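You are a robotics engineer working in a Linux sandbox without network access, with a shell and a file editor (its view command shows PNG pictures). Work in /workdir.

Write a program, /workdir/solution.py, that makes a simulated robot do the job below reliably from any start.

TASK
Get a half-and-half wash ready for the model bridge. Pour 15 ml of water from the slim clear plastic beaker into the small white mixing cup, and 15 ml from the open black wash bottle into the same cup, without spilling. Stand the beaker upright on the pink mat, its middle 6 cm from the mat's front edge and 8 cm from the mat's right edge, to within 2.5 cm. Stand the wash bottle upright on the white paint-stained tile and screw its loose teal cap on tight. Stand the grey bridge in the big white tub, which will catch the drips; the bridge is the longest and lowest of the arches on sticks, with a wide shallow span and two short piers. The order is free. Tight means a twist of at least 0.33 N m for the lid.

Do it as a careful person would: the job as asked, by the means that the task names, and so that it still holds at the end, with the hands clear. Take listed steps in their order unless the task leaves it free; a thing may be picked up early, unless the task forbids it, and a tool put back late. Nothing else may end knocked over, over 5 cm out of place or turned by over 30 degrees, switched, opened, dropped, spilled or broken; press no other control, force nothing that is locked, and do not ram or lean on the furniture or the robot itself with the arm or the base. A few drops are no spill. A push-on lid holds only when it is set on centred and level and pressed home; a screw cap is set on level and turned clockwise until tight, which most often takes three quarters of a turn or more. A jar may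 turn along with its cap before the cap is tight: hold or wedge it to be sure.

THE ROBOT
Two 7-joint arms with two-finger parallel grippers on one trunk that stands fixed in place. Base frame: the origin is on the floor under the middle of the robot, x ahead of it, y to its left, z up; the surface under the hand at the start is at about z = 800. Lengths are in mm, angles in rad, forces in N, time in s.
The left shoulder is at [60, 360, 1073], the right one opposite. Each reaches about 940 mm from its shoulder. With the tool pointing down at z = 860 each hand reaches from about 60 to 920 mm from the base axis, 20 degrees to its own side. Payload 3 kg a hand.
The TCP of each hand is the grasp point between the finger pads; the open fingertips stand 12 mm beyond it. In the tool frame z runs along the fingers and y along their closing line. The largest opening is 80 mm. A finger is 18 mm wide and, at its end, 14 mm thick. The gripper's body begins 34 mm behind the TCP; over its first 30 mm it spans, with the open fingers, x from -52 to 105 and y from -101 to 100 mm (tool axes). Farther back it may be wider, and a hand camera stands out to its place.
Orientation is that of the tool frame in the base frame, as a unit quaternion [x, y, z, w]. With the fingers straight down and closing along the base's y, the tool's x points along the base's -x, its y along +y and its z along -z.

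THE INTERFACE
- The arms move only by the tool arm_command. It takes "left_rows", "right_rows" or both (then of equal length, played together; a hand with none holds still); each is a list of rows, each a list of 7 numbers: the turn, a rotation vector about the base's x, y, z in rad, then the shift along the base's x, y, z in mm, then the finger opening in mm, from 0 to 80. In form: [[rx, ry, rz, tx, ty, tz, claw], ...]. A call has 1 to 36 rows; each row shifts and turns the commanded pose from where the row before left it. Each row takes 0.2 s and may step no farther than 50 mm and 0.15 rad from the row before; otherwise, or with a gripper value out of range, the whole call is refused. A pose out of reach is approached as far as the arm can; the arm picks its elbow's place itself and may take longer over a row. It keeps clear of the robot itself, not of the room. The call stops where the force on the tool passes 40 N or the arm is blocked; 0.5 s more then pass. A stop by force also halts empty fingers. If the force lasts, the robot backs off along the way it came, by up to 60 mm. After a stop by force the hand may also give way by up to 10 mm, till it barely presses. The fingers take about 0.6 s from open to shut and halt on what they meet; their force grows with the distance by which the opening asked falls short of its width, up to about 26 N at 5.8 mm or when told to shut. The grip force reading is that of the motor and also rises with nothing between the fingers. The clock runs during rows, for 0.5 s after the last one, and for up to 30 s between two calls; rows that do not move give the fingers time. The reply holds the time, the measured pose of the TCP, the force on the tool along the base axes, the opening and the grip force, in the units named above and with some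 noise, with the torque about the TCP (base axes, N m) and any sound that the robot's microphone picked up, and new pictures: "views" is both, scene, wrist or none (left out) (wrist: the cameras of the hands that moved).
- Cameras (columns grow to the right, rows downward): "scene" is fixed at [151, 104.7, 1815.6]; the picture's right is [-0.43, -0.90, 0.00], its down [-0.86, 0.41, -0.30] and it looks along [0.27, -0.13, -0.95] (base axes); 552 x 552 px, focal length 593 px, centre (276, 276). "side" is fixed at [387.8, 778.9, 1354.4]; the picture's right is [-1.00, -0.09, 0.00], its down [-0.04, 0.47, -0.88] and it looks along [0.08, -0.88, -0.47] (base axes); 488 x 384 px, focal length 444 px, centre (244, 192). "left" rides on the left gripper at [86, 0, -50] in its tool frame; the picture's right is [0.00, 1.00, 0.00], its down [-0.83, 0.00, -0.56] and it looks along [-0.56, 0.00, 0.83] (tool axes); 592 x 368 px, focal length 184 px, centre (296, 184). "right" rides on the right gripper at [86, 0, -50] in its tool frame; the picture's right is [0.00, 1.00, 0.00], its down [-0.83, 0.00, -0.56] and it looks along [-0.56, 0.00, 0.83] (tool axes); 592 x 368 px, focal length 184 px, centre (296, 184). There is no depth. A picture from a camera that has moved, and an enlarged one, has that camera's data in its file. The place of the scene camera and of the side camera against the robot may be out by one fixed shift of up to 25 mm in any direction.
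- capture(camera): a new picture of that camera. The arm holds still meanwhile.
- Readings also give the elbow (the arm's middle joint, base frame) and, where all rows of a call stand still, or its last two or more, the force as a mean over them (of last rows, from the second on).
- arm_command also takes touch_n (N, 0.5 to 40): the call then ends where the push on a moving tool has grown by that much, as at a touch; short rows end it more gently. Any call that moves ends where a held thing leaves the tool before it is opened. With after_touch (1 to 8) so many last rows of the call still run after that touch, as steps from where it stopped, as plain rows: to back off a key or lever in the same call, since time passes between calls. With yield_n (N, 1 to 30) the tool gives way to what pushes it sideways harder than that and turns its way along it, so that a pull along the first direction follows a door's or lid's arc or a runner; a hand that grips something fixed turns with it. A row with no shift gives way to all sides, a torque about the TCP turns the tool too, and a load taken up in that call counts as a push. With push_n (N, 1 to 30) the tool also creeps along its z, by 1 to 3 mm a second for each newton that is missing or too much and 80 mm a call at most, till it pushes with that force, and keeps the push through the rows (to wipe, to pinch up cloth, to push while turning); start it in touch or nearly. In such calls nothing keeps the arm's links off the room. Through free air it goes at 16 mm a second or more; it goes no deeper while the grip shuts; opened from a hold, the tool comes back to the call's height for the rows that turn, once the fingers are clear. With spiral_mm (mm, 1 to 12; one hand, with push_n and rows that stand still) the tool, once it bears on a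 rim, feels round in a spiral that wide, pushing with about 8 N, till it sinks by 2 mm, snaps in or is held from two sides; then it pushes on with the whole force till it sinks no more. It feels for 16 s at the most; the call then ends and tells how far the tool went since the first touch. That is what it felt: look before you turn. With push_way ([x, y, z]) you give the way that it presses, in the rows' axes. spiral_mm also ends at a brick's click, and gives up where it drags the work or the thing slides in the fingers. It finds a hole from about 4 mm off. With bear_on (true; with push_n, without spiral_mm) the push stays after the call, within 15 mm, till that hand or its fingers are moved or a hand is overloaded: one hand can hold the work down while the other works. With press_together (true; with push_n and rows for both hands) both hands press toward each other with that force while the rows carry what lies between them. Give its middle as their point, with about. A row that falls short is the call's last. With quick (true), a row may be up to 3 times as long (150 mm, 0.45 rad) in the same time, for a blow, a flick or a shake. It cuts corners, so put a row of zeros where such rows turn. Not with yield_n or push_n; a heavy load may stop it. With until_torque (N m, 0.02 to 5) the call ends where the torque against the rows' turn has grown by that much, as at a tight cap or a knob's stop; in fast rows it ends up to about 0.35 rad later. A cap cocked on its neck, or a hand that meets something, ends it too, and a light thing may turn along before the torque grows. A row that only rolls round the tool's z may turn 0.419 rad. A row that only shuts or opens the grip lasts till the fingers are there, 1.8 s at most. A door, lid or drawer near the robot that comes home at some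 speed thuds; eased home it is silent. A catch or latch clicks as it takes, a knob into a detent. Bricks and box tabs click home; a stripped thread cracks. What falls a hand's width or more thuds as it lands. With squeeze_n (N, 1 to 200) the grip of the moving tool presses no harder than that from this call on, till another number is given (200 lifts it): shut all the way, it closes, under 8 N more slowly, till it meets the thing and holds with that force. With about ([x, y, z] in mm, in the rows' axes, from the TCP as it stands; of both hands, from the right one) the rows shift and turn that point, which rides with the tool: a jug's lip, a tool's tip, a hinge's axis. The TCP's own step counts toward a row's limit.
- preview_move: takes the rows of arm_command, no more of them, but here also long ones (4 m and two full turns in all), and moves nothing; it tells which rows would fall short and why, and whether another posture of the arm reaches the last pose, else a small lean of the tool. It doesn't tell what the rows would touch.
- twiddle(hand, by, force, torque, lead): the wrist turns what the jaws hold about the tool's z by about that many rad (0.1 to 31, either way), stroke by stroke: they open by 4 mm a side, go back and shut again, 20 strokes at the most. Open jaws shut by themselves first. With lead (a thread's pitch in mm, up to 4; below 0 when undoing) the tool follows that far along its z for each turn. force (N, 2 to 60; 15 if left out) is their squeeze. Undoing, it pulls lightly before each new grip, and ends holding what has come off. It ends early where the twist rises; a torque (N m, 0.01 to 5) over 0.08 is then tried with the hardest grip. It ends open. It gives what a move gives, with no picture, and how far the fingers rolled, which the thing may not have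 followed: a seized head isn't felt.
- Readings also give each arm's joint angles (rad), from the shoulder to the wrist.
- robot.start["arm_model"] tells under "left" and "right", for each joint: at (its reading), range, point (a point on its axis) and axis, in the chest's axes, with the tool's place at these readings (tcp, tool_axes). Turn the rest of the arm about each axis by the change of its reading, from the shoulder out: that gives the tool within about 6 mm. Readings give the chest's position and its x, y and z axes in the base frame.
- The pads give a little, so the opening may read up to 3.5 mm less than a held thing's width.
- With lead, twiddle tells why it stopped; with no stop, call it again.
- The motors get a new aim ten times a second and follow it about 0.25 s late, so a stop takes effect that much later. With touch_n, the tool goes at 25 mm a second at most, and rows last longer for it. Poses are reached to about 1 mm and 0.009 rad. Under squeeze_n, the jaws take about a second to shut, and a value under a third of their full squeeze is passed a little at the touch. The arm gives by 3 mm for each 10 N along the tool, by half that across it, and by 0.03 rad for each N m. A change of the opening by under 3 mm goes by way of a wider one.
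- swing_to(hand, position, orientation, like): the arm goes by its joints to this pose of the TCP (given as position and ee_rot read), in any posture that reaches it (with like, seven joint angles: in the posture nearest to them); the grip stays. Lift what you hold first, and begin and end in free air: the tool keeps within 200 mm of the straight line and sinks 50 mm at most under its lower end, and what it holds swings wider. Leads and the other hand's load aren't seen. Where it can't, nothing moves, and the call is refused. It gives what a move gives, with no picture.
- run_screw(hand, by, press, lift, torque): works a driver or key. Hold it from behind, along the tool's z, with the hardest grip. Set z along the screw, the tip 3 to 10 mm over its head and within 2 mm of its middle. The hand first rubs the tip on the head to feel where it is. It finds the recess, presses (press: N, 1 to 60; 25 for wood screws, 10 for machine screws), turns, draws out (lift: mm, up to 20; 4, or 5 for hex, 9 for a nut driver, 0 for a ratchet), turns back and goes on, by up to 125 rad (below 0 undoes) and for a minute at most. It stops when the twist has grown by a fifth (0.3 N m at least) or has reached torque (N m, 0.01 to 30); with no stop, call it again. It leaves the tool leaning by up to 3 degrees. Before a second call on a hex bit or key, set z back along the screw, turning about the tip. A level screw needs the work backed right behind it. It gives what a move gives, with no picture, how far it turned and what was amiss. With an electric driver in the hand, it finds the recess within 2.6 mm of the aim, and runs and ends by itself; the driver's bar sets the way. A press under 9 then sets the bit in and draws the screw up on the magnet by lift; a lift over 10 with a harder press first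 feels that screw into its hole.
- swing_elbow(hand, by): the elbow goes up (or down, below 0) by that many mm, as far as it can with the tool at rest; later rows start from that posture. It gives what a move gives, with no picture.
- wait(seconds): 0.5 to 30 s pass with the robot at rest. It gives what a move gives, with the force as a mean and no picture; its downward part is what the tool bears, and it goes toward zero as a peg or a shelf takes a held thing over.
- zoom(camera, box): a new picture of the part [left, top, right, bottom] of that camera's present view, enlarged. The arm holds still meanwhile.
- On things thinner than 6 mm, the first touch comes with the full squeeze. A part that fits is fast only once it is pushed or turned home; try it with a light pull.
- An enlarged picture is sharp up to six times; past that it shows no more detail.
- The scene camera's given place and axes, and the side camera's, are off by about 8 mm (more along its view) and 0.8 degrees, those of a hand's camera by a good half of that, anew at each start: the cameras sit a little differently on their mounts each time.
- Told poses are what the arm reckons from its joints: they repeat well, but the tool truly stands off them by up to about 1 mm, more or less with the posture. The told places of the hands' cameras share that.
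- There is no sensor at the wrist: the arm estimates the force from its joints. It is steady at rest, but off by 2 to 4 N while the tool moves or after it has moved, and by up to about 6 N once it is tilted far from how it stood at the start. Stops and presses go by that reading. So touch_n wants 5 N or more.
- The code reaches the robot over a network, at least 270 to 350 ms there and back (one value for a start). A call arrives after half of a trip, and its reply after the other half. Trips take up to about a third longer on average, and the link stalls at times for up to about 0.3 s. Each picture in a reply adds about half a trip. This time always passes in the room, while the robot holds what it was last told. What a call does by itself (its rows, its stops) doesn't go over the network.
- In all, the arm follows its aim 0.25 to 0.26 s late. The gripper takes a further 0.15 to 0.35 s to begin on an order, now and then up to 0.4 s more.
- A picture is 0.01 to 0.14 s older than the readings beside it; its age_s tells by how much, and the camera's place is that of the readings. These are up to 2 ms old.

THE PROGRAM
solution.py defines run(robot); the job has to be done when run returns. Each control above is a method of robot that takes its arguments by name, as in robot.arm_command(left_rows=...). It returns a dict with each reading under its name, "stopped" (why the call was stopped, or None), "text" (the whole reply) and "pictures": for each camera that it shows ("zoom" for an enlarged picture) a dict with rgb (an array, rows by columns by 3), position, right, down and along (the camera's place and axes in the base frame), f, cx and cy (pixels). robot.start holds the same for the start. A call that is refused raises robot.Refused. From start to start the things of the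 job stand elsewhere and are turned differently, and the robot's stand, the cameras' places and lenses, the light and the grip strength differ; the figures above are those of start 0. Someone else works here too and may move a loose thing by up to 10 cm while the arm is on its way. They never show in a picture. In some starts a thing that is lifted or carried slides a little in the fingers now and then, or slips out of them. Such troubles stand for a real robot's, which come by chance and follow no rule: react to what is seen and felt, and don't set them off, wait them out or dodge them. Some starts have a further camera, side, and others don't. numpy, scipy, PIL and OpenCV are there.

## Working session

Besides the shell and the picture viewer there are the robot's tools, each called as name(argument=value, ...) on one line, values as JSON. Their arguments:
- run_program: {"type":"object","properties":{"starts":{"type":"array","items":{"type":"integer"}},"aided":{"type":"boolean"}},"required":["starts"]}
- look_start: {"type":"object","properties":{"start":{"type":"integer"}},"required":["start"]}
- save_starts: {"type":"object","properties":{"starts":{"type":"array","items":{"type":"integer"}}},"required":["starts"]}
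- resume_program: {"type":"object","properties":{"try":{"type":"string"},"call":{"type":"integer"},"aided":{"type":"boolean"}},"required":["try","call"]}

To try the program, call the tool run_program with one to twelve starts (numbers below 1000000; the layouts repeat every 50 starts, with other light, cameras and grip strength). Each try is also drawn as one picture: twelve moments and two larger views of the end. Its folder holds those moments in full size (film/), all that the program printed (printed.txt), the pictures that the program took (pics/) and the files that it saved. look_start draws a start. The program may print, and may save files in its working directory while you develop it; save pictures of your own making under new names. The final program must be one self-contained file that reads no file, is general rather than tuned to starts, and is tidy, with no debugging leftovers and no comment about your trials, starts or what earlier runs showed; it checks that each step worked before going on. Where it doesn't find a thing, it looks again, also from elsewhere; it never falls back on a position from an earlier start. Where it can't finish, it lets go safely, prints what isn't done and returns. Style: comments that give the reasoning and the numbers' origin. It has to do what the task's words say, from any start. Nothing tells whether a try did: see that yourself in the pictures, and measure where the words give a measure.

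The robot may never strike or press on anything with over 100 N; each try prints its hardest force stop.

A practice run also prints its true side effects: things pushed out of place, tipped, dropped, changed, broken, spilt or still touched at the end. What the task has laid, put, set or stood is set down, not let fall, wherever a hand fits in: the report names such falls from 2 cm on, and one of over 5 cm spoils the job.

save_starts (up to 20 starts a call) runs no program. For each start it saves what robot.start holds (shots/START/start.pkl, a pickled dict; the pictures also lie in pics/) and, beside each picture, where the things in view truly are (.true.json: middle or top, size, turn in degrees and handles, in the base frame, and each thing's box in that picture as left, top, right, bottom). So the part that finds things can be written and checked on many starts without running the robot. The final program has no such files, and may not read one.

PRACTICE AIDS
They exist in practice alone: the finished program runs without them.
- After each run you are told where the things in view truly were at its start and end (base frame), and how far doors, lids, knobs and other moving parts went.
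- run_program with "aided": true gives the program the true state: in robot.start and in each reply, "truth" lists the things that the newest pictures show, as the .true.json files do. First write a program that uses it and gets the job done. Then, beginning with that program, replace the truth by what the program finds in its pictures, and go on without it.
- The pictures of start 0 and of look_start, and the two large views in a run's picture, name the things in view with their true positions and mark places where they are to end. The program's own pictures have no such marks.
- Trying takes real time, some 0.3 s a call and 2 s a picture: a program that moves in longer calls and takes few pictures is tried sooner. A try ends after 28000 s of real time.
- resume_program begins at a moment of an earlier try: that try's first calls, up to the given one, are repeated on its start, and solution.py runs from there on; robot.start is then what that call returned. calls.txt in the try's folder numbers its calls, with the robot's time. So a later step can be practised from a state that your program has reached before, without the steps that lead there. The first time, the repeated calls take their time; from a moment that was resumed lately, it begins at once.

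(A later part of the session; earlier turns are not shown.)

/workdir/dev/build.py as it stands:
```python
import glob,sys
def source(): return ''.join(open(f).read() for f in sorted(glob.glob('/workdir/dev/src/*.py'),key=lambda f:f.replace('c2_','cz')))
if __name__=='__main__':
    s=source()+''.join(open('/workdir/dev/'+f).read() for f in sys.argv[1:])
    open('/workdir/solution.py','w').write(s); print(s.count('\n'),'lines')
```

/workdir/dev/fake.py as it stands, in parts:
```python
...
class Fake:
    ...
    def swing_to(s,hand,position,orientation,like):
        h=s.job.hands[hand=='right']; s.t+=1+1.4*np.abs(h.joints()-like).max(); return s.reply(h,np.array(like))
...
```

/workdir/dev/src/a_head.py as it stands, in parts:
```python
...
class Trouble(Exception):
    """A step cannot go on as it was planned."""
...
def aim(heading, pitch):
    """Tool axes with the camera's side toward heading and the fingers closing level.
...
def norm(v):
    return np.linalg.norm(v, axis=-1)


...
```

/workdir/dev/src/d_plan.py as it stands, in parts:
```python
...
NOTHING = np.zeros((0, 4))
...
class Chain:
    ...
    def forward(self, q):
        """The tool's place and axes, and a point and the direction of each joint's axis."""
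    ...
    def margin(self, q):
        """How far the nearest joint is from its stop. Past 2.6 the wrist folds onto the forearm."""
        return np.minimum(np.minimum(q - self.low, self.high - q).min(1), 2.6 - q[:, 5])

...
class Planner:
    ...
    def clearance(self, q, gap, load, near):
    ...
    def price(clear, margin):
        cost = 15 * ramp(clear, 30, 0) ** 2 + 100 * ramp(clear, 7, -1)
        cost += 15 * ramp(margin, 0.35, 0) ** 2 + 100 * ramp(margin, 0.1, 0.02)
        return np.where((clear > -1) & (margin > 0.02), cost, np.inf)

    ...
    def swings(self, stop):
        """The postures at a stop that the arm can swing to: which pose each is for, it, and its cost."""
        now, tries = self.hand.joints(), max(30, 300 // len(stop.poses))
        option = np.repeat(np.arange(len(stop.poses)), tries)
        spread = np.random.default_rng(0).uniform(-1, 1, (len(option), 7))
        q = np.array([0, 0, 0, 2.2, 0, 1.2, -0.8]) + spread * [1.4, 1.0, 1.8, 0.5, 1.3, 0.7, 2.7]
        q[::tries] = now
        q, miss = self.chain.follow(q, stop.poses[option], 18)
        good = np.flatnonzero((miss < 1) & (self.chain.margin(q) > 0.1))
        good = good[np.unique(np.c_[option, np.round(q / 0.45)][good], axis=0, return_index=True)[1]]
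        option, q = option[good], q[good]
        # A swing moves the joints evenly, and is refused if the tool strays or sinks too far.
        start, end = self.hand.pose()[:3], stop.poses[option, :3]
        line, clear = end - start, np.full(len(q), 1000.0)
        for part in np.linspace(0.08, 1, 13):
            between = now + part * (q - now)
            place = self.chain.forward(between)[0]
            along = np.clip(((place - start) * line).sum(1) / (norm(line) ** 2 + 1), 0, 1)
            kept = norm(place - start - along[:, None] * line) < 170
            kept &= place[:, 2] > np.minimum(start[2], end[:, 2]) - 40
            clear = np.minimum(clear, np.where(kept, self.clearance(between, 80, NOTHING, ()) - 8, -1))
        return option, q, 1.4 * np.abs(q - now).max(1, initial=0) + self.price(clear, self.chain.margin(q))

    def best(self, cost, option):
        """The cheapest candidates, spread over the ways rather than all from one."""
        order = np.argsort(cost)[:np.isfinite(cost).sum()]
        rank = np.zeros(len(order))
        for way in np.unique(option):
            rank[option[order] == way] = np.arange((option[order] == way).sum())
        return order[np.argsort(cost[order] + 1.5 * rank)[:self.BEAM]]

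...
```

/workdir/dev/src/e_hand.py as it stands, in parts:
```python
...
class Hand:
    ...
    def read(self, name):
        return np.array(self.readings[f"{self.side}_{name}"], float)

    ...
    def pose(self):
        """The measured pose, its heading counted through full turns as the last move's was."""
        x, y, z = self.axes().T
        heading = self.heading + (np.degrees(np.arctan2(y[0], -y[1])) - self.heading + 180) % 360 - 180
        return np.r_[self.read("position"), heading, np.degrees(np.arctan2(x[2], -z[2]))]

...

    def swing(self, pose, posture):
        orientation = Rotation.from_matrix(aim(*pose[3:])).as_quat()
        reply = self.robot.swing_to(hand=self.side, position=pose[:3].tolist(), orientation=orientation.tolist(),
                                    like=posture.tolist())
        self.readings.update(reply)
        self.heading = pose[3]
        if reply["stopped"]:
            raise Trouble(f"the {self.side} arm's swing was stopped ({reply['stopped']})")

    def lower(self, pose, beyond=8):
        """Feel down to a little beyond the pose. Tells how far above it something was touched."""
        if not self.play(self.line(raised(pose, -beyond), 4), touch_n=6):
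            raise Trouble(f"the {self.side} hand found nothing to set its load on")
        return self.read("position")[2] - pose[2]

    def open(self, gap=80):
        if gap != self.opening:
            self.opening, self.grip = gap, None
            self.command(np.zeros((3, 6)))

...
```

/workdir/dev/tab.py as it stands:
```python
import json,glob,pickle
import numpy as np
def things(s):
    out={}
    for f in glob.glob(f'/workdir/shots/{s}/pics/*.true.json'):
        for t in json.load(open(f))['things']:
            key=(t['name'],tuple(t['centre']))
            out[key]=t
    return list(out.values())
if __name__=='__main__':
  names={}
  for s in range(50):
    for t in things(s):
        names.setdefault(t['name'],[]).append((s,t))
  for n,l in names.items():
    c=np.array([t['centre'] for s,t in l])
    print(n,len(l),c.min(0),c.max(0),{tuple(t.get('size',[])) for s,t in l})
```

```bash
cd /workdir/dev && python3 - <<'EOF'
s=open('src/d_plan.py').read()
i=s.index("        # A swing moves the joints evenly"); j=s.index("    def best(")
s=s[:i]+'''        # A swing moves the joints evenly, but only about to the posture asked: it gets 8 mm more room.
        clear = np.min([self.clearance(now + part * (q - now), 80, NOTHING, ()) for part in np.linspace(0.06, 1, 17)], 0)
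        twisted = np.abs(q[:, 2]) + np.abs(q[:, 4])
        return option, q, 1.4 * np.abs(q - now).max(1) + twisted + self.price(clear - 8, self.chain.margin(q))

'''+s[j:]
open('src/d_plan.py','w').write(s)
s=open('src/e_hand.py').read()
i=s.index("    def swing("); j=s.index("    def lower(")
s=s[:i]+'''    def swing(self, pose, posture):
        """Go by the joints. The robot refuses a swing that strays or sinks far, so such a one is cut into legs."""
        joints = np.linspace(self.joints(), posture, 25)
        places, axes, _, _ = self.chain.forward(joints)
        places[-1], axes[-1], self.heading = pose[:3], aim(*pose[3:]), pose[3]
        for leg in (24, 12, 8, 6):
            chords = np.column_stack([np.interp(range(25), range(0, 25, leg), c[::leg]) for c in places.T])
            if norm(places - chords).max() < 160 and (chords - places)[:, 2].max() < 35:
                break
        for k in range(leg, 25, leg):
            reply = self.robot.swing_to(hand=self.side, position=places[k].tolist(), like=joints[k].tolist(),
                                        orientation=Rotation.from_matrix(axes[k]).as_quat().tolist())
            self.readings.update(reply)
            if reply["stopped"]:
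                raise Trouble(f"the {self.side} arm's swing was stopped ({reply['stopped']})")

'''+s[j:]
open('src/e_hand.py','w').write(s)
EOF
(timeout 570 python3 fake.py "range(0,25)" 0 > /tmp/a.txt 2>&1 & timeout 570 python3 fake.py "range(25,50)" 0 > /tmp/b.txt 2>&1; wait; cat /tmp/a.txt /tmp/b.txt); python3 build.py wrap.py
```

```text
0 | 0 | t 306 cpu 9 | (0.13, 'grip_anew')
1 | 0 | t 316 cpu 8 | (0.15, 'stand_bridge')
2 | 0 | t 323 cpu 9 | (0.09, 'pour_wash')
3 | 0 | t 340 cpu 10 | (0.2, 'pour_water') | room:cap
4 | 0 | t 310 cpu 9 | (0.26, 'take')
5 | 0 | t 326 cpu 8 | (0.22, 'stand_bridge')
6 | 0 | t 321 cpu 10 | (0.22, 'pour_wash')
7 | 0 | t 317 cpu 15 | (0.27, 'take')
8 | 0 | t 314 cpu 9 | (0.27, 'take')
9 | 0 | t 312 cpu 10 | (0.11, 'pour_wash')
10 | 0 | t 310 cpu 11 | (0.27, 'take')
11 | 0 | t 324 cpu 12 | (0.1, 'stand_bridge')
12 | 0 | t 309 cpu 13 | (0.26, 'stand_bridge')
13 | 0 | t 318 cpu 12 | (0.11, 'stand_bridge')
14 | 0 | t 310 cpu 13 | (0.28, 'stand_bridge')
15 | 0 | t 315 cpu 12 | (0.32, 'stand_bridge')
16 | 0 | t 314 cpu 16 | (0.24, 'take')
17 | 0 | t 317 cpu 14 | (0.15, 'stand_bridge')
18 | 0 | t 319 cpu 13 | (0.15, 'pour_wash')
19 | 0 | t 320 cpu 18 | (0.09, 'pour_water')
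20 | 0 | t 309 cpu 10 | (0.26, 'take')
21 | 0 | t 307 cpu 9 | (0.26, 'pour')
22 | 0 | t 309 cpu 11 | (0.27, 'stand_bridge')
23 | 0 | t 314 cpu 10 | (0.14, 'take')
24 | 0 | t 309 cpu 13 | (0.25, 'take')
25 | 0 | t 321 cpu 10 | (0.26, 'take')
26 | 0 | t 312 cpu 8 | (0.22, 'take')
27 | 0 | t 317 cpu 9 | (0.11, 'pour_wash')
28 | 0 | t 315 cpu 11 | (0.1, 'pour_wash')
29 | 0 | t 312 cpu 9 | (0.19, 'take')
30 | 0 | t 315 cpu 9 | (0.29, 'stand_bridge')
31 | 0 | t 312 cpu 11 | (0.32, 'stand_bridge')
32 | 0 | t 345 cpu 11 | (0.26, 'stand_bridge') | room:cap
33 | 0 | t 310 cpu 11 | (0.25, 'pour_water')
34 | 0 | t 318 cpu 10 | (0.18, 'pour_wash')
35 | 0 | t 312 cpu 13 | (0.13, 'pour_wash')
36 | 0 | t 345 cpu 28 | (0.27, 'stand_bridge') | room:cap
37 | 0 | t 319 cpu 14 | (0.13, 'take')
38 | 0 | t 321 cpu 15 | (0.15, 'pour_water')
39 | 0 | t 309 cpu 15 | (0.26, 'take')
40 | 0 | t 317 cpu 13 | (0.3, 'stand_bridge')
41 | 0 | t 318 cpu 14 | (0.34, 'take')
42 | 0 | t 318 cpu 10 | (0.28, 'stand_bridge')
43 | 0 | t 320 cpu 11 | (0.1, 'pour_wash')
44 | 0 | t 323 cpu 10 | (0.16, 'pour_wash')
45 | 0 | t 310 cpu 9 | (0.26, 'take')
46 | 0 | t 326 cpu 9 | (0.1, 'stand_bridge')
47 | 0 | t 305 cpu 11 | (0.26, 'pour_wash')
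48 | 0 | t 349 cpu 13 | (0.23, 'take') | room:cap
49 | 0 | t 310 cpu 10 | (0.08, 'pour_wash')
1473 lines
```

run_program(starts=[0,7], aided=true)

```text
start 0: the program ran to its end; ended at 394 s after 176 calls; force stops 0; side effects: wash pot/cap is still touched; picture: runs/012_start0/film.png
truly, at the start (base frame, mm): water beaker middle [335.0, -318.0, 836.0], turned 70.0 degrees; mixing cup middle [437.0, -228.0, 821.0], turned -175.0 degrees; craft mat middle [800.0, 70.0, 792.0], turned -90.0 degrees; wash bottle middle [335.0, -150.0, 845.0], turned 132.0 degrees; palette tile middle [347.0, -29.0, 803.0], turned 120.0 degrees; low model bridge arch middle [771.0, 209.0, 810.0], turned -104.0 degrees; slop tub middle [440.0, 243.0, 840.0], turned -19.0 degrees; booth light switch middle [720.0, 138.0, 1181.0], turned to 24.0 degrees (shut -24.0, open 24.0); booth fan switch middle [706.0, 192.0, 1181.0], turned to -24.0 degrees (shut -24.0, open 24.0); flat paintbrush middle [655.0, -290.0, 806.0], turned 86.0 degrees; mixing cup middle [710.0, -340.0, 823.0], turned -70.0 degrees; left-hand brick wing wall middle [595.0, -124.0, 806.0], turned -87.0 degrees; right-hand stone wing wall middle [595.0, 18.0, 806.0], turned -88.0 degrees; right-hand brick wing wall middle [590.0, -54.0, 806.0], turned -93.0 degrees; rinse jar middle [760.0, -470.0, 842.0], turned -90.0 degrees; left-hand stone wing wall middle [739.0, 23.0, 806.0], turned -94.0 degrees
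truly, at the end (base frame, mm): water beaker middle [559.0, -320.0, 838.0], turned 40.0 degrees; mixing cup middle [437.0, -228.0, 821.0], turned -175.0 degrees; craft mat middle [800.0, 70.0, 792.0], turned -90.0 degrees; wash bottle middle [444.0, -120.0, 845.0], turned 74.0 degrees; palette tile middle [347.0, -29.0, 803.0], turned 120.0 degrees; low model bridge arch middle [462.0, 196.0, 859.0], turned 71.0 degrees; slop tub middle [440.0, 243.0, 840.0], turned -19.0 degrees; lid middle [445.0, -120.0, 886.0], turned -73.0 degrees; left-hand brick wing wall middle [595.0, -124.0, 806.0], turned -87.0 degrees; right-hand brick wing wall middle [590.0, -54.0, 806.0], turned -93.0 degrees; right-hand stone wing wall middle [595.0, 18.0, 806.0], turned -88.0 degrees; flat paintbrush middle [655.0, -290.0, 806.0], turned 86.0 degrees; left-hand brick wing wall middle [742.0, -138.0, 806.0], turned -92.0 degrees; right-hand stone wing wall middle [740.0, -73.0, 806.0], turned -87.0 degrees; mixing cup middle [710.0, -340.0, 823.0], turned -70.0 degrees; left-hand stone wing wall middle [739.0, 23.0, 806.0], turned -94.0 degrees
truly, parts that move: booth light switch turns from -24 (shut) to 24 (open) degrees: 24 at the start, 24 to 24 on the way, 24 at the end; booth fan switch turns from -24 (shut) to 24 (open) degrees: -24 at the start, -24 to -24 on the way, -24 at the end; airbrush trigger slides from 0 (shut) to 4 (open) mm: -0 at the start, -0 to -0 on the way, -0 at the end
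-- survey call 24 t 44.6
dip bottle 75.91 10.67
dip bottle 76.63 16.33
-- pour_wash call 50 t 116.1
dip beaker 57.37 21.76
-- pour_water call 75 t 167.3
-- stand_beaker call 75 t 167.3
collar [ 443.  -116.9  873.5] 16.828962695153066 [ 443.4 -117.8  800. ]
seat -9.0
stroke [   1.4    0.4  -10.7 -134.9   -0.4]
stroke [   1.4    0.8  -15.6 -134.9   -0.1]
stroke [   1.5    0.4  -19.5 -135.2   -0.2]
foot -0.1348868
twists [0.5 0.7]
Trouble: the right hand found nothing to set its load on
Trouble: the right hand found nothing to set its load on
Trouble: the right hand found nothing to set its load on
Trouble: the right hand found nothing to set its load on
-- close_bottle call 134 t 308.4
Not done: cap the bottle and stand it on the tile (the right hand found nothing to set its load on)
-- stand_bridge call 176 t 394.0

start 7: the program ran to its end; ended at 492 s after 201 calls; force stops 0; side effects: wash pot tipped; picture: runs/012_start7/film.png
truly, at the start (base frame, mm): water beaker middle [573.0, -498.0, 836.0], turned -98.0 degrees; mixing cup middle [415.0, -148.0, 821.0], turned 23.0 degrees; craft mat middle [850.0, 20.0, 792.0], turned -90.0 degrees; wash bottle middle [495.0, -161.0, 845.0], turned 35.0 degrees; palette tile middle [376.0, -25.0, 803.0], turned 113.0 degrees; low model bridge arch middle [821.0, 159.0, 810.0], turned -104.0 degrees; slop tub middle [484.0, 394.0, 840.0], turned 82.0 degrees; booth fan switch middle [756.0, 142.0, 1181.0], turned to -24.0 degrees (shut -24.0, open 24.0); booth light switch middle [770.0, 88.0, 1181.0], turned to 24.0 degrees (shut -24.0, open 24.0); flat paintbrush middle [705.0, -340.0, 806.0], turned 86.0 degrees; left-hand brick wing wall middle [645.0, -174.0, 806.0], turned -87.0 degrees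; mixing cup middle [760.0, -390.0, 823.0], turned -70.0 degrees; right-hand brick wing wall middle [640.0, -105.0, 806.0], turned -93.0 degrees; left-hand brick wing wall middle [792.0, -188.0, 806.0], turned -92.0 degrees; right-hand stone wing wall middle [645.0, -32.0, 806.0], turned -88.0 degrees; rinse jar middle [810.0, -520.0, 842.0], turned -90.0 degrees
truly, at the end (base frame, mm): water beaker middle [611.0, -369.0, 838.0], turned -128.0 degrees; mixing cup middle [415.0, -148.0, 821.0], turned 23.0 degrees; craft mat middle [850.0, 20.0, 792.0], turned -90.0 degrees; wash bottle middle [600.0, 252.0, 829.0], turned -60.0 degrees; palette tile middle [376.0, -25.0, 803.0], turned 113.0 degrees; low model bridge arch middle [641.0, 162.0, 810.0], turned -60.0 degrees; slop tub middle [484.0, 394.0, 840.0], turned 82.0 degrees; lid middle [565.0, 231.0, 829.0], turned -60.0 degrees; left-hand brick wing wall middle [782.0, 323.0, 811.0], turned -121.0 degrees; left-hand stone wing wall middle [737.0, 385.0, 811.0], turned -85.0 degrees; right-hand stone wing wall middle [645.0, -32.0, 806.0], turned -88.0 degrees; stone tunnel portal middle [928.0, 255.0, 833.0], turned -92.0 degrees; brick tunnel portal middle [866.0, 362.0, 817.0], turned -63.0 degrees; left-hand stone wing wall middle [789.0, -27.0, 806.0], turned -94.0 degrees; right-hand brick wing wall middle [640.0, -105.0, 806.0], turned -93.0 degrees; booth fan switch middle [756.0, 142.0, 1181.0], turned to -24.0 degrees (shut -24.0, open 24.0)
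truly, parts that move: booth fan switch turns from -24 (shut) to 24 (open) degrees: -24 at the start, -24 to -24 on the way, -24 at the end; booth light switch turns from -24 (shut) to 24 (open) degrees: 24 at the start, 24 to 24 on the way, 24 at the end; airbrush trigger slides from 0 (shut) to 4 (open) mm: -0 at the start, -0 to -0 on the way, -0 at the end; shaker cup slides from 0 (shut) to 4 (open) mm: -0 at the start, -0 to -0 on the way, -0 at the end; second bench drawer unit drawer slides from 0 (shut) to 475 (open) mm: 0 at the start, 0 to 0 on the way, 0 at the end
-- survey call 24 t 45.6
dip bottle 75.91 13.11
dip bottle 75.23 15.55
-- pour_wash call 53 t 124.7
dip beaker 57.37 21.7
-- pour_water call 78 t 189.5
-- stand_beaker call 78 t 189.5
collar [ 497.5 -242.2  873.5] 17.082078891154996 [ 496.2 -242.1  800. ]
seat -7.600000000000023
stroke [   0.    -1.5   -9.1 -134.8   -0.4]
stroke [  -0.8   -1.8  -15.  -135.    -0.2]
stroke [  -1.    -1.8  -20.6 -135.2   -0.6]
foot -0.1371239
twists [0.6 0.7]
Trouble: the left hand found nothing to set its load on
Trouble: the left hand found nothing to set its load on
Trouble: the left hand found nothing to set its load on
Trouble: the left hand found nothing to set its load on
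-- close_bottle call 137 t 333.5
Not done: cap the bottle and stand it on the tile (the left hand found nothing to set its load on)
Trouble: the left hand did not get where it was sent (None)
Trouble: the left hand did not get where it was sent (None)
Trouble: the left hand did not get where it was sent (None)
Trouble: the left hand did not get where it was sent (None)
-- stand_bridge call 201 t 491.9
Not done: stand the bridge in the tub (the left hand did not get where it was sent (None))
```

```bash
cd /workdir; cut -c1-330 runs/012_start0/log.txt | sed -n '28,150p' | sed 's/arm_c //; s/\/play\/command//; s/\.0\b//g'
```

```text
24 swing survey/tour/park/swing r 44.6 [249.4, -680.2, 1099.5] q [-0.59, -0.5, -0.39, 2.42, -0.16, 1.36, 0.18] F [-0.3, -0.8, -1.3] g 80 0  dlike 0.00
    search tub 10 35000 [439.9 243.  800. ] 0 0.86 err [-0.1  0. ]
    search tile 10 35000 [347.  -29.2 800. ] 30 0.94 err [ 0.  -0.2]
    search cap 10 34272 [320.3 220.4 800. ] 0 0.92 err [0.3 0.4]
    search bottle 10 33963 [ 336.4 -149.2  800. ] 0 0.71 err [1.4 0.8]
    search cup 10 33595 [ 436.8 -228.3  800. ] 0 0.88 err [-0.2 -0.3]
    search beaker 10 33205 [ 335.  -318.1  800. ] 0 0.96 err [ 0.  -0.1]
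    plan right ['hover', 'upright', 'above'] 19 3.2s [[255, 62], [285, 62], [300, 62]]
25 swing pour_wash/fetch/take/swing r 59 [355.4, -77.9, 944.8] q [0.04, 0.69, 1.02, 1.92, -0.62, 2.04, 0.09] F [-1.4, -3.2, 1.6] g 80 0.1  dlike 0.01
26 pour_wash/fetch/take/go r 60.4 [355.6, -78.4, 944.8] q [0.04, 0.69, 1.02, 1.92, -0.62, 2.04, 0.1] F [-0.5, -2.8, 0.8] g 80 0.1 
27 captu pour_wash/fetch/take/look/view/picture r None ('beaker', [335, -318, 836], 70, 0) ('cup', [437, -228, 821], -175, 0) ('bottle', [335, -150, 845], 132, 0) ('tile', [347, -29, 803], 120, 0) ('arch', [771, 209, 810], -104, 5) ('tub', [440, 243, 840], -19, 0) ('lid', [320, 2
    search bottle 1 25 [ 334.9 -155.8  800. ] 0 0.65 err [-0.1 -5.8]
    search cup 1 25 [ 437.3 -228.3  800. ] 0 0.91 err [ 0.3 -0.3]
28 pour_wash/fetch/take/go r 62.6 [347.1, -109, 889.5] q [0.01, 0.72, 0.97, 2.04, -0.67, 1.91, 0.13] F [0.7, -2.2, 0] g 80 0 
29 captu pour_wash/fetch/take/look/view/picture r None ('beaker', [335, -318, 836], 70, 0) ('cup', [437, -228, 821], -175, 0) ('bottle', [335, -150, 845], 132, 0) ('tile', [347, -29, 803], 120, 0) ('arch', [771, 209, 810], -104, 5) ('tub', [440, 243, 840], -19, 0) ('lid', [320, 2
    search bottle 1 25 [ 335.3 -153.8  800. ] 0 0.97 err [ 0.3 -3.8]
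    search cup 1 25 [ 437.3 -228.3  800. ] 0 0.91 err [ 0.3 -0.3]
30 pour_wash/fetch/take/go r 65.2 [336.2, -149.9, 854.8] q [-0.07, 0.72, 0.96, 2.17, -0.73, 1.81, 0.15] F [-0.5, -0.8, 1.8] g 80 0 
31 pour_wash/fetch/take/shut/command r 67.7 [336.5, -150.1, 854.9] q [-0.07, 0.72, 0.96, 2.17, -0.73, 1.81, 0.15] F [-1.2, -1.4, 0] g 43.4 26.4 
32 pour_wash/fetch/take/shut/command r 68.7 [336.5, -150.1, 854.9] q [-0.07, 0.72, 0.96, 2.17, -0.73, 1.81, 0.15] F [-1.1, -1.6, 0.2] g 43.4 26.3 
33 pour_wash/fetch/take/go r 71.2 [336.2, -150.4, 960.1] q [-0.23, 0.48, 1.17, 2.19, -0.59, 1.93, 0] F [-1, -2.5, -1.6] g 43.4 26 
    plan right ['upright', 'above'] 11 0.6s [[270, 62], [285, 62]]
34 pour_wash/pour/go r 73.8 [436.6, -169.2, 959.3] q [-0.22, 0.53, 1.1, 2.12, -0.93, 1.92, -0.25] F [0.3, -2.3, -0.7] g 43.4 26 
35 pour_wash/pour/go r 76.4 [436.7, -176.9, 956.1] q [-1.15, 0.49, 1.77, 2.43, -0.81, 1.26, -0.43] F [-0.8, -1.4, -1.2] g 43.4 26.4 
36 captu pour_wash/pour/look/view/picture r None ('beaker', [335, -318, 836], 70, 0) ('cup', [437, -228, 821], -175, 0) ('bottle', [437, -170, 948], 153, 40) ('tile', [347, -29, 803], 120, 0) ('arch', [771, 209, 810], -104, 5) ('tub', [440, 243, 840], -19, 0)
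    search cup 1 25 [ 437.7 -228.1  800. ] 0 0.93 err [ 0.7 -0.1]
37 pour_wash/pour/go r 79.2 [438.1, -175.5, 870.4] q [-0.8, 0.48, 1.33, 2.46, -0.93, 1.06, -0.33] F [0.7, -0.5, -1.4] g 43.4 25.9 
38 captu pour_wash/pour/look/view/picture r None ('beaker', [335, -318, 836], 70, 0) ('cup', [437, -228, 821], -175, 0) ('bottle', [438, -169, 863], 153, 40) ('tile', [347, -29, 803], 120, 0) ('arch', [771, 209, 810], -104, 5) ('tub', [440, 243, 840], -19, 0) ('lid', [320, 220,
    search cup 1 25 [ 437.3 -227.6  800. ] 0 0.93 err [0.3 0.4]
39 captu pour_wash/pour/view/picture r None ('beaker', [335, -318, 836], 70, 0) ('cup', [437, -228, 821], -175, 0) ('bottle', [438, -169, 863], 153, 40) ('tile', [347, -29, 803], 120, 0) ('arch', [771, 209, 810], -104, 5) ('tub', [440, 243, 840], -19, 0) ('lid', [320, 220, 808.
40 pour_wash/pour r 87.3 [437.3, -175.2, 871.3] q [-0.79, 0.47, 1.33, 2.46, -0.93, 1.07, -0.33] F [-1.6, -2.4, -0.7] g 43.4 26.1 
41 zoom pour_wash/pour/close_up r None ('beaker', [335, -318, 836], 70, 0) ('cup', [437, -228, 821], -175, 0) ('bottle', [437, -169, 863], 153, 40) ('tile', [347, -29, 803], 120, 0) ('arch', [771, 209, 810], -104, 5) ('tub', [440, 243, 840], -19, 0) ('lid', [320, 220, 808], -
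42 pour_wash/pour r 94.8 [437.3, -175.8, 870.1] q [-0.79, 0.47, 1.33, 2.46, -0.93, 1.06, -0.33] F [-0.2, -0.8, -0.5] g 43.4 25.8 
43 zoom pour_wash/pour/close_up r None ('beaker', [335, -318, 836], 70, 0) ('cup', [437, -228, 821], -175, 0) ('bottle', [437, -170, 862], 153, 40) ('tile', [347, -29, 803], 120, 0) ('arch', [771, 209, 810], -104, 5) ('tub', [440, 243, 840], -19, 0) ('lid', [320, 220, 808], -
44 pour_wash/pour/go r 97.2 [436.4, -176.9, 955.5] q [-1.17, 0.46, 1.78, 2.44, -0.79, 1.24, -0.44] F [-1.2, -2.3, -0.9] g 43.4 25.4 
45 pour_wash/pour/go r 99.8 [437.1, -169.4, 959.6] q [-0.2, 0.49, 1.06, 2.12, -0.91, 1.89, -0.28] F [-0.6, -2.7, -0.5] g 43.4 26.1 
    plan right ['above'] 3 0.1s [[300, 62]]
46 pour_wash/set_down/go r 102.2 [442.4, -116.9, 959.7] q [-0.2, 0.42, 1.18, 2.27, -1.19, 1.71, -0.49] F [0.3, -1.3, -1.2] g 43.4 25.4 
47 pour_wash/set_down/lower r 108.9 [442.8, -117.1, 855.2] q [-0.01, 0.68, 0.96, 2.24, -1.35, 1.72, -0.3] F [-1.3, -2.2, 0.8] g 43.4 26.3 stopped in row 29 (right hand): the force on the tool changed by as much as was asked; the commanded pose now lies on the row's line, as far along as the tool got
48 pour_wash/set_down/open/command r 110.9 [442.8, -117.2, 855.2] q [-0.01, 0.68, 0.96, 2.24, -1.35, 1.72, -0.3] F [-1.3, -2.5, 0] g 80 0 
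49 pour_wash/set_down/go r 112.9 [441.3, -116.6, 960] q [-0.18, 0.4, 1.17, 2.28, -1.18, 1.7, -0.49] F [0.9, -3.5, 1] g 80 0 
    plan right ['home'] 2 0.0s [[120, 10]]
50 swing pour_wash/park/swing r 116.1 [249.3, -680, 1100] q [-1.04, -0.45, 0, 2.42, 0, 1.35, 0.01] F [-1.7, 0.5, 0.3] g 80 0  dlike 0.01
    plan right ['hover', 'upright', 'above'] 15 1.2s [[120, 62], [120, 62], [75, 62]]
51 swing pour_water/fetch/take/swing r 119.2 [371.4, -381.6, 944.5] q [-0.68, 0.07, 0.26, 2.46, 0.53, 1.59, 0.35] F [-0.9, -1.2, 1] g 80 0.1  dlike 0.03
52 pour_water/fetch/take/go r 120.6 [372.2, -381.7, 945.2] q [-0.68, 0.07, 0.26, 2.46, 0.53, 1.59, 0.36] F [-1.6, -0.4, 1.1] g 80 0 
53 captu pour_water/fetch/take/look/view/picture r None ('beaker', [335, -318, 836], 70, 0) ('cup', [437, -228, 821], -175, 0) ('bottle', [443, -117, 845], 177, 0) ('tile', [347, -29, 803], 120, 0) ('arch', [771, 209, 810], -104, 5) ('tub', [440, 243, 840], -19, 0)
    search beaker 1 25 [ 334.8 -316.8  800. ] 0 0.85 err [-0.2  1.2]
    search cup 1 25 [ 436.4 -228.3  800. ] 0 0.99 err [-0.6 -0.3]
54 pour_water/fetch/take/go r 122.8 [358.7, -358.9, 890.7] q [-0.64, 0.17, 0.27, 2.53, 0.56, 1.43, 0.31] F [-1.7, 0.7, 0.4] g 80 0 
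55 captu pour_water/fetch/take/look/view/picture r None ('beaker', [335, -318, 836], 70, 0) ('cup', [437, -228, 821], -175, 0) ('bottle', [443, -117, 845], 177, 0) ('tile', [347, -29, 803], 120, 0) ('arch', [771, 209, 810], -104, 5) ('tub', [440, 243, 840], -19, 0)
    search beaker 1 25 [ 335. -317.  800.] 0 0.97 err [0. 1.]
    search cup 1 25 [ 436.6 -227.8  800. ] 0 0.98 err [-0.4  0.2]
56 pour_water/fetch/take/go r 125.3 [337.4, -320.2, 854.1] q [-0.6, 0.22, 0.31, 2.62, 0.64, 1.29, 0.26] F [-0.6, 0.2, 1.7] g 80 0 
57 pour_water/fetch/take/shut/command r 127.7 [337.3, -320.2, 854.2] q [-0.6, 0.22, 0.31, 2.62, 0.64, 1.29, 0.26] F [-1.2, -0.8, 1.3] g 53.3 25.8 
58 pour_water/fetch/take/shut/command r 128.7 [337.3, -320.2, 854.2] q [-0.6, 0.22, 0.31, 2.62, 0.64, 1.29, 0.26] F [-0.8, -1, 1.5] g 53.3 25.7 
59 pour_water/fetch/take/go r 131.1 [336.2, -320.2, 960] q [-0.6, -0.12, 0.29, 2.64, 0.65, 1.58, 0.37] F [-1, -0.1, 0.1] g 53.3 25.8 
    plan right ['upright', 'above'] 11 0.3s [[120, 62], [90, 62]]
60 pour_water/pour/go r 133.7 [467.2, -277.8, 959.2] q [-0.49, 0.2, 0.35, 2.27, 0.72, 1.52, 0.56] F [-1.7, 0.6, -1.1] g 53.3 25.8 
61 pour_water/pour/go r 135.9 [463.2, -272.5, 960.7] q [-0.39, -0.09, 0.42, 2.47, 0.58, 1.13, 0.71] F [-0.9, 0.5, -0.7] g 53.3 26 
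62 captu pour_water/pour/look/view/picture r None ('beaker', [466, -278, 944], 66, 30) ('cup', [437, -228, 821], -175, 0) ('bottle', [443, -117, 845], 177, 0) ('tile', [347, -29, 803], 120, 0) ('arch', [771, 209, 810], -104, 5) ('tub', [440, 243, 840], -19, 0)
    search cup 1 25 [ 437.8 -227.8  800. ] 0 0.91 err [0.8 0.2]
    search bottle 1 25 [ 442.  -122.7  800. ] 0 0.65 err [-1.  -5.7]
63 pour_water/pour/go r 138.7 [463.7, -272.5, 875.1] q [-0.37, 0.13, 0.42, 2.5, 0.58, 0.9, 0.65] F [-2.3, -1.9, -0.9] g 53.3 25.5 
64 captu pour_water/pour/look/view/picture r None ('beaker', [467, -278, 858], 66, 30) ('cup', [437, -228, 821], -175, 0) ('bottle', [443, -117, 845], 177, 0) ('tile', [347, -29, 803], 120, 0) ('arch', [771, 209, 810], -104, 5) ('tub', [440, 243, 840], -19, 0)
    search cup 1 25 [ 437.1 -227.3  800. ] 0 0.92 err [0.1 0.7]
65 captu pour_water/pour/view/picture r None ('beaker', [467, -278, 858], 66, 30) ('cup', [437, -228, 821], -175, 0) ('bottle', [443, -117, 845], 177, 0) ('tile', [347, -29, 803], 120, 0) ('arch', [771, 209, 810], -104, 5) ('tub', [440, 243, 840], -19, 0)
66 pour_water/pour r 146.8 [461.9, -272, 874.7] q [-0.35, 0.12, 0.4, 2.5, 0.58, 0.89, 0.64] F [-0.2, 1.1, 0.1] g 53 25.9 
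67 zoom pour_water/pour/close_up r None ('beaker', [465, -278, 858], 66, 30) ('cup', [437, -228, 821], -175, 0) ('bottle', [443, -117, 845], 177, 0) ('tile', [347, -29, 803], 120, 0) ('arch', [771, 209, 810], -104, 5) ('tub', [440, 243, 840], -19, 0)
68 pour_water/pour/go r 149.1 [463.5, -271.9, 960.5] q [-0.35, -0.08, 0.38, 2.46, 0.58, 1.12, 0.72] F [-1.4, 1.4, -0.6] g 53 26 
69 pour_water/pour/go r 151.6 [466.6, -278.3, 959.5] q [-0.44, 0.19, 0.29, 2.28, 0.73, 1.52, 0.55] F [-0.2, 0.8, -0.1] g 53 25.9 
    plan right ['above'] 4 0.1s [[90, 62]]
70 pour_water/set_down/go r 153.9 [559.4, -322.9, 961.6] q [-0.48, 0.23, 0.24, 2.23, 1.03, 1.31, 0.7] F [-2.1, 0, -2.1] g 53 25.6 
71 pour_water/set_down/lower r 160.6 [559.4, -322.8, 856.2] q [-0.5, 0.47, 0.27, 2.2, 1.04, 1.16, 0.55] F [-2, 0.1, 1.2] g 53 25.6 stopped in row 29 (right hand): the force on the tool changed by as much as was asked; the commanded pose now lies on the row's line, as far along as the tool got
72 pour_water/set_down/open/command r 162.4 [559.4, -322.8, 856.2] q [-0.5, 0.47, 0.27, 2.2, 1.04, 1.16, 0.55] F [-1.4, 0.8, 0.8] g 80 0.1 
73 pour_water/set_down/go r 164.4 [558.8, -322.8, 961.4] q [-0.51, 0.23, 0.27, 2.23, 1.02, 1.31, 0.71] F [-0.6, 0.4, -1] g 80 0 
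74 captu pour_water/look/view/picture r None ('beaker', [559, -320, 838], 40, 0) ('cup', [437, -228, 821], -175, 0) ('bottle', [443, -117, 845], 177, 0) ('tile', [347, -29, 803], 120, 0) ('arch', [771, 209, 810], -104, 5) ('tub', [440, 243, 840], -19, 0)
    search beaker 1 25 [ 558.6 -321.5  802. ] 0 0.74 err [-0.4 -1.5]
    search bottle 1 25 [ 443.6 -118.4  800. ] 0 0.55 err [ 0.6 -1.4]
    search cup 1 25 [ 437.3 -227.8  800. ] 0 0.99 err [0.3 0.2]
    plan right ['home'] 2 0.1s [[60, 10]]
75 swing pour_water/park/swing r 167.3 [249.7, -680.2, 1100.4] q [-1.14, -0.51, 0.03, 2.48, 0.17, 1.27, 0.92] F [0.4, -1, -0.6] g 80 0  dlike 0.03
    plan left ['hover', 'sight', 'meet', 'view'] 161 1.7s [[60, 0], [150, 0], [120, 0], [-15, 0]]
    plan right ['hover', 'sight', 'meet', 'view'] 58 2.4s [[330, 0], [360, 0], [270, 0], [150, 0]]
76 swing close_bottle/fetch/take/swing r 174.4 [577.4, -315.7, 1050.9] q [-0.09, -0.03, 0.16, 2.15, 0.04, 1.08, -0.2] F [-1.1, -2.9, -1.9] g 80 0  dlike 0.06
77 swing close_bottle/fetch/take/swing r 177.2 [267.5, 250.7, 939.4] q [1.06, 0.44, 0.2, 1.82, -0.11, 0.89, -1.3] F [-1.7, -2.3, -0.1] g 80 0.1  dlike 0.03
78 close_bottle/fetch/take/open/command r 179 [268.4, 250.4, 939.4] q [1.06, 0.44, 0.21, 1.82, -0.11, 0.89, -1.31] F [-0.8, 0, -1.2] g 62 0.1 
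79 close_bottle/fetch/take/go r 180.4 [268.4, 250.4, 939.4] q [1.06, 0.44, 0.21, 1.82, -0.11, 0.89, -1.31] F [-0.9, -0.3, -1] g 62 0.1 
80 captu close_bottle/fetch/take/look/view/picture r None ('beaker', [559, -320, 838], 40, 0) ('cup', [437, -228, 821], -175, 0) ('bottle', [443, -117, 845], 177, 0) ('tile', [347, -29, 803], 120, 0) ('arch', [771, 209, 810], -104, 5) ('tub', [440, 243, 840], -19, 0) ('lid', [320
    search cap 1 25 [319.8 220.2 800. ] 0 1.00 err [-0.2  0.2]
81 close_bottle/fetch/take/go r 182.6 [272, 247.7, 889.3] q [1.06, 0.52, 0.19, 1.85, -0.14, 0.79, -1.29] F [-1.5, 0.2, -0.1] g 62 0.1 
82 captu close_bottle/fetch/take/look/view/picture r None ('beaker', [559, -320, 838], 40, 0) ('cup', [437, -228, 821], -175, 0) ('bottle', [443, -117, 845], 177, 0) ('tile', [347, -29, 803], 120, 0) ('arch', [771, 209, 810], -104, 5) ('tub', [440, 243, 840], -19, 0) ('lid', [320
    search cap 1 25 [320.  220.4 800. ] 0 1.00 err [-0.   0.4]
83 close_bottle/fetch/take/go r 185.8 [320.3, 220.4, 815] q [0.98, 0.64, 0.17, 1.87, -0.16, 0.65, -1.36] F [-0.7, -2, 0.2] g 62 0 
84 close_bottle/fetch/take/shut/command r 187.7 [320.1, 220.5, 815.1] q [0.98, 0.64, 0.18, 1.87, -0.17, 0.65, -1.37] F [-1.1, -1.1, -0.4] g 32.9 26.2 
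85 close_bottle/fetch/take/shut/command r 188.7 [320.1, 220.5, 815.1] q [0.98, 0.64, 0.18, 1.87, -0.17, 0.65, -1.37] F [-0.7, -0.6, -0.7] g 32.9 25.4 
86 close_bottle/fetch/take/go r 191.3 [320.3, 220.7, 939.8] q [0.97, 0.41, 0.2, 1.86, -0.1, 0.87, -1.41] F [-0.5, -1.1, -1.1] g 32.9 26 
    plan right ['sight', 'meet'] 14 0.3s [[360, 0], [270, 0]]
87 close_bottle/start_thread/go r 194.7 [374, -120.7, 939.5] q [0.62, -0.24, 0.03, 2.72, 0, 0.66, -2.48] F [-1.7, -0.3, 0] g 32.9 25.4 
88 captu close_bottle/start_thread/look/view/picture r None ('beaker', [559, -320, 838], 40, 0) ('cup', [437, -228, 821], -175, 0) ('bottle', [443, -117, 845], 177, 0) ('tile', [347, -29, 803], 120, 0) ('arch', [771, 209, 810], -104, 5) ('tub', [440, 243, 840], -19, 0) ('lid', [374
    search bottle 1 25 [ 443.4 -117.8  800. ] 0 0.87 err [ 0.4 -0.8]
    search cup 1 25 [ 436.9 -227.8  800. ] 0 0.83 err [-0.1  0.2]
89 captu close_bottle/start_thread/view/picture r None ('beaker', [559, -320, 838], 40, 0) ('cup', [437, -228, 821], -175, 0) ('bottle', [443, -117, 845], 177, 0) ('tile', [347, -29, 803], 120, 0) ('arch', [771, 209, 810], -104, 5) ('tub', [440, 243, 840], -19, 0) ('lid', [374, -
90 zoom close_bottle/start_thread/close_up r None ('beaker', [559, -320, 838], 40, 0) ('cup', [437, -228, 821], -175, 0) ('bottle', [443, -117, 845], 177, 0) ('tile', [347, -29, 803], 120, 0) ('arch', [771, 209, 810], -104, 5) ('tub', [440, 243, 840], -19, 0) ('lid', [374, -120
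91 close_bottle/start_thread/go r 198.1 [443.2, -116.8, 914.3] q [0.58, -0.01, -0.01, 2.54, -0.01, 0.61, -2.57] F [-1.2, -0.2, -1.2] g 32.9 25.7 
92 close_bottle/start_thread/lower r 200.4 [443.6, -116.4, 895.5] q [0.58, 0.04, -0.01, 2.55, 0.02, 0.55, -2.59] F [-2.1, 0.3, 0.2] g 32.9 26.1 stopped in row 7 (right hand): the force on the tool changed by as much as was asked; the commanded pose now lies on the row's line, as far along as the tool got
93 close_bottle/start_thread/turn r 203.3 [444.4, -116.5, 893.8] q [0.62, 0.04, -0.05, 2.55, 0.01, 0.54, -0.23] F [-1.2, -1.7, 9.7] g 32.9 26.1 
94 close_bottle/start_thread/grip_anew/open/command r 205.6 [444.4, -116.9, 893.9] q [0.61, 0.04, -0.05, 2.56, 0.01, 0.54, -0.23] F [-0.8, 0.1, -0.2] g 46.8 0 
95 close_bottle/start_thread/grip_anew/turn r 208 [443, -116.6, 890.2] q [0.5, 0.05, 0.06, 2.55, -0.01, 0.54, -2.57] F [0, -0.2, -1.3] g 46.8 0.1 
96 close_bottle/start_thread/grip_anew/shut/command r 209.8 [443.1, -116.5, 890.3] q [0.5, 0.05, 0.06, 2.55, -0.01, 0.54, -2.57] F [0.5, 0.4, -1.5] g 32.9 26.2 
97 close_bottle/start_thread/grip_anew/shut/command r 210.9 [443, -116.5, 890.3] q [0.5, 0.05, 0.06, 2.55, -0.01, 0.54, -2.57] F [0.6, 0.3, -1.5] g 32.9 26.1 
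98 close_bottle/start_thread/turn r 213.8 [444.4, -116.1, 888.9] q [0.57, 0.06, -0, 2.55, -0, 0.54, -0.22] F [0.3, -3.9, 8.8] g 32.9 25.8 
99 close_bottle/start_thread/grip_anew/open/command r 216 [444.4, -116, 889] q [0.57, 0.06, -0, 2.55, -0, 0.54, -0.22] F [0.1, 0, -0.6] g 47.1 0 
100 close_bottle/start_thread/grip_anew/turn r 218.5 [443.5, -116.7, 885.1] q [0.43, 0.07, 0.13, 2.55, -0.02, 0.54, -2.56] F [-0.6, -1.1, 0.4] g 47.1 0.1 
101 close_bottle/start_thread/grip_anew/shut/command r 220.3 [443.5, -116.5, 885.1] q [0.43, 0.07, 0.13, 2.55, -0.02, 0.54, -2.56] F [-1, -0.4, 0.2] g 32.5 26.1 
102 close_bottle/start_thread/grip_anew/shut/command r 221.4 [443.5, -116.5, 885.1] q [0.43, 0.07, 0.13, 2.55, -0.02, 0.54, -2.56] F [-1.2, -0.1, 0] g 32.5 25.8 
103 close_bottle/start_thread/turn r 224.3 [444.5, -116.5, 885] q [0.53, 0.06, 0.04, 2.55, -0.01, 0.52, -0.21] F [-0.8, -2.6, 8.2] g 32.5 26.1 
104 close_bottle/start_thread/go r 226.1 [442.9, -116.8, 901.6] q [0.52, 0.02, 0.04, 2.55, 0, 0.56, -0.22] F [-0.9, -0.1, -1.7] g 32.5 25.7 
105 captu close_bottle/start_thread/view/picture r None ('beaker', [559, -320, 838], 40, 0) ('cup', [437, -228, 821], -175, 0) ('bottle', [443, -117, 862], 15, 0) ('tile', [347, -29, 803], 120, 0) ('arch', [771, 209, 810], -104, 5) ('tub', [440, 243, 840], -19, 0) ('lid', [443, -
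106 close_bottle/start_thread/go r 228.9 [443.5, -116.9, 986.3] q [0.52, -0.16, 0.04, 2.49, 0.01, 0.81, -0.22] F [-1.7, -0.6, -0.4] g 32.5 26.2 
    plan right ['meet', 'view'] 10 0.2s [[300, 0], [180, 0]]
107 close_bottle/tighten/go r 232.9 [398.4, 0.3, 1073.4] q [0.72, -0.16, 0.1, 2.24, 0.02, 1.06, -1.29] F [-1.3, -0.9, -1.8] g 32.5 26.3 
    plan left ['beside'] 15 0.1s [[90, -90]]
```

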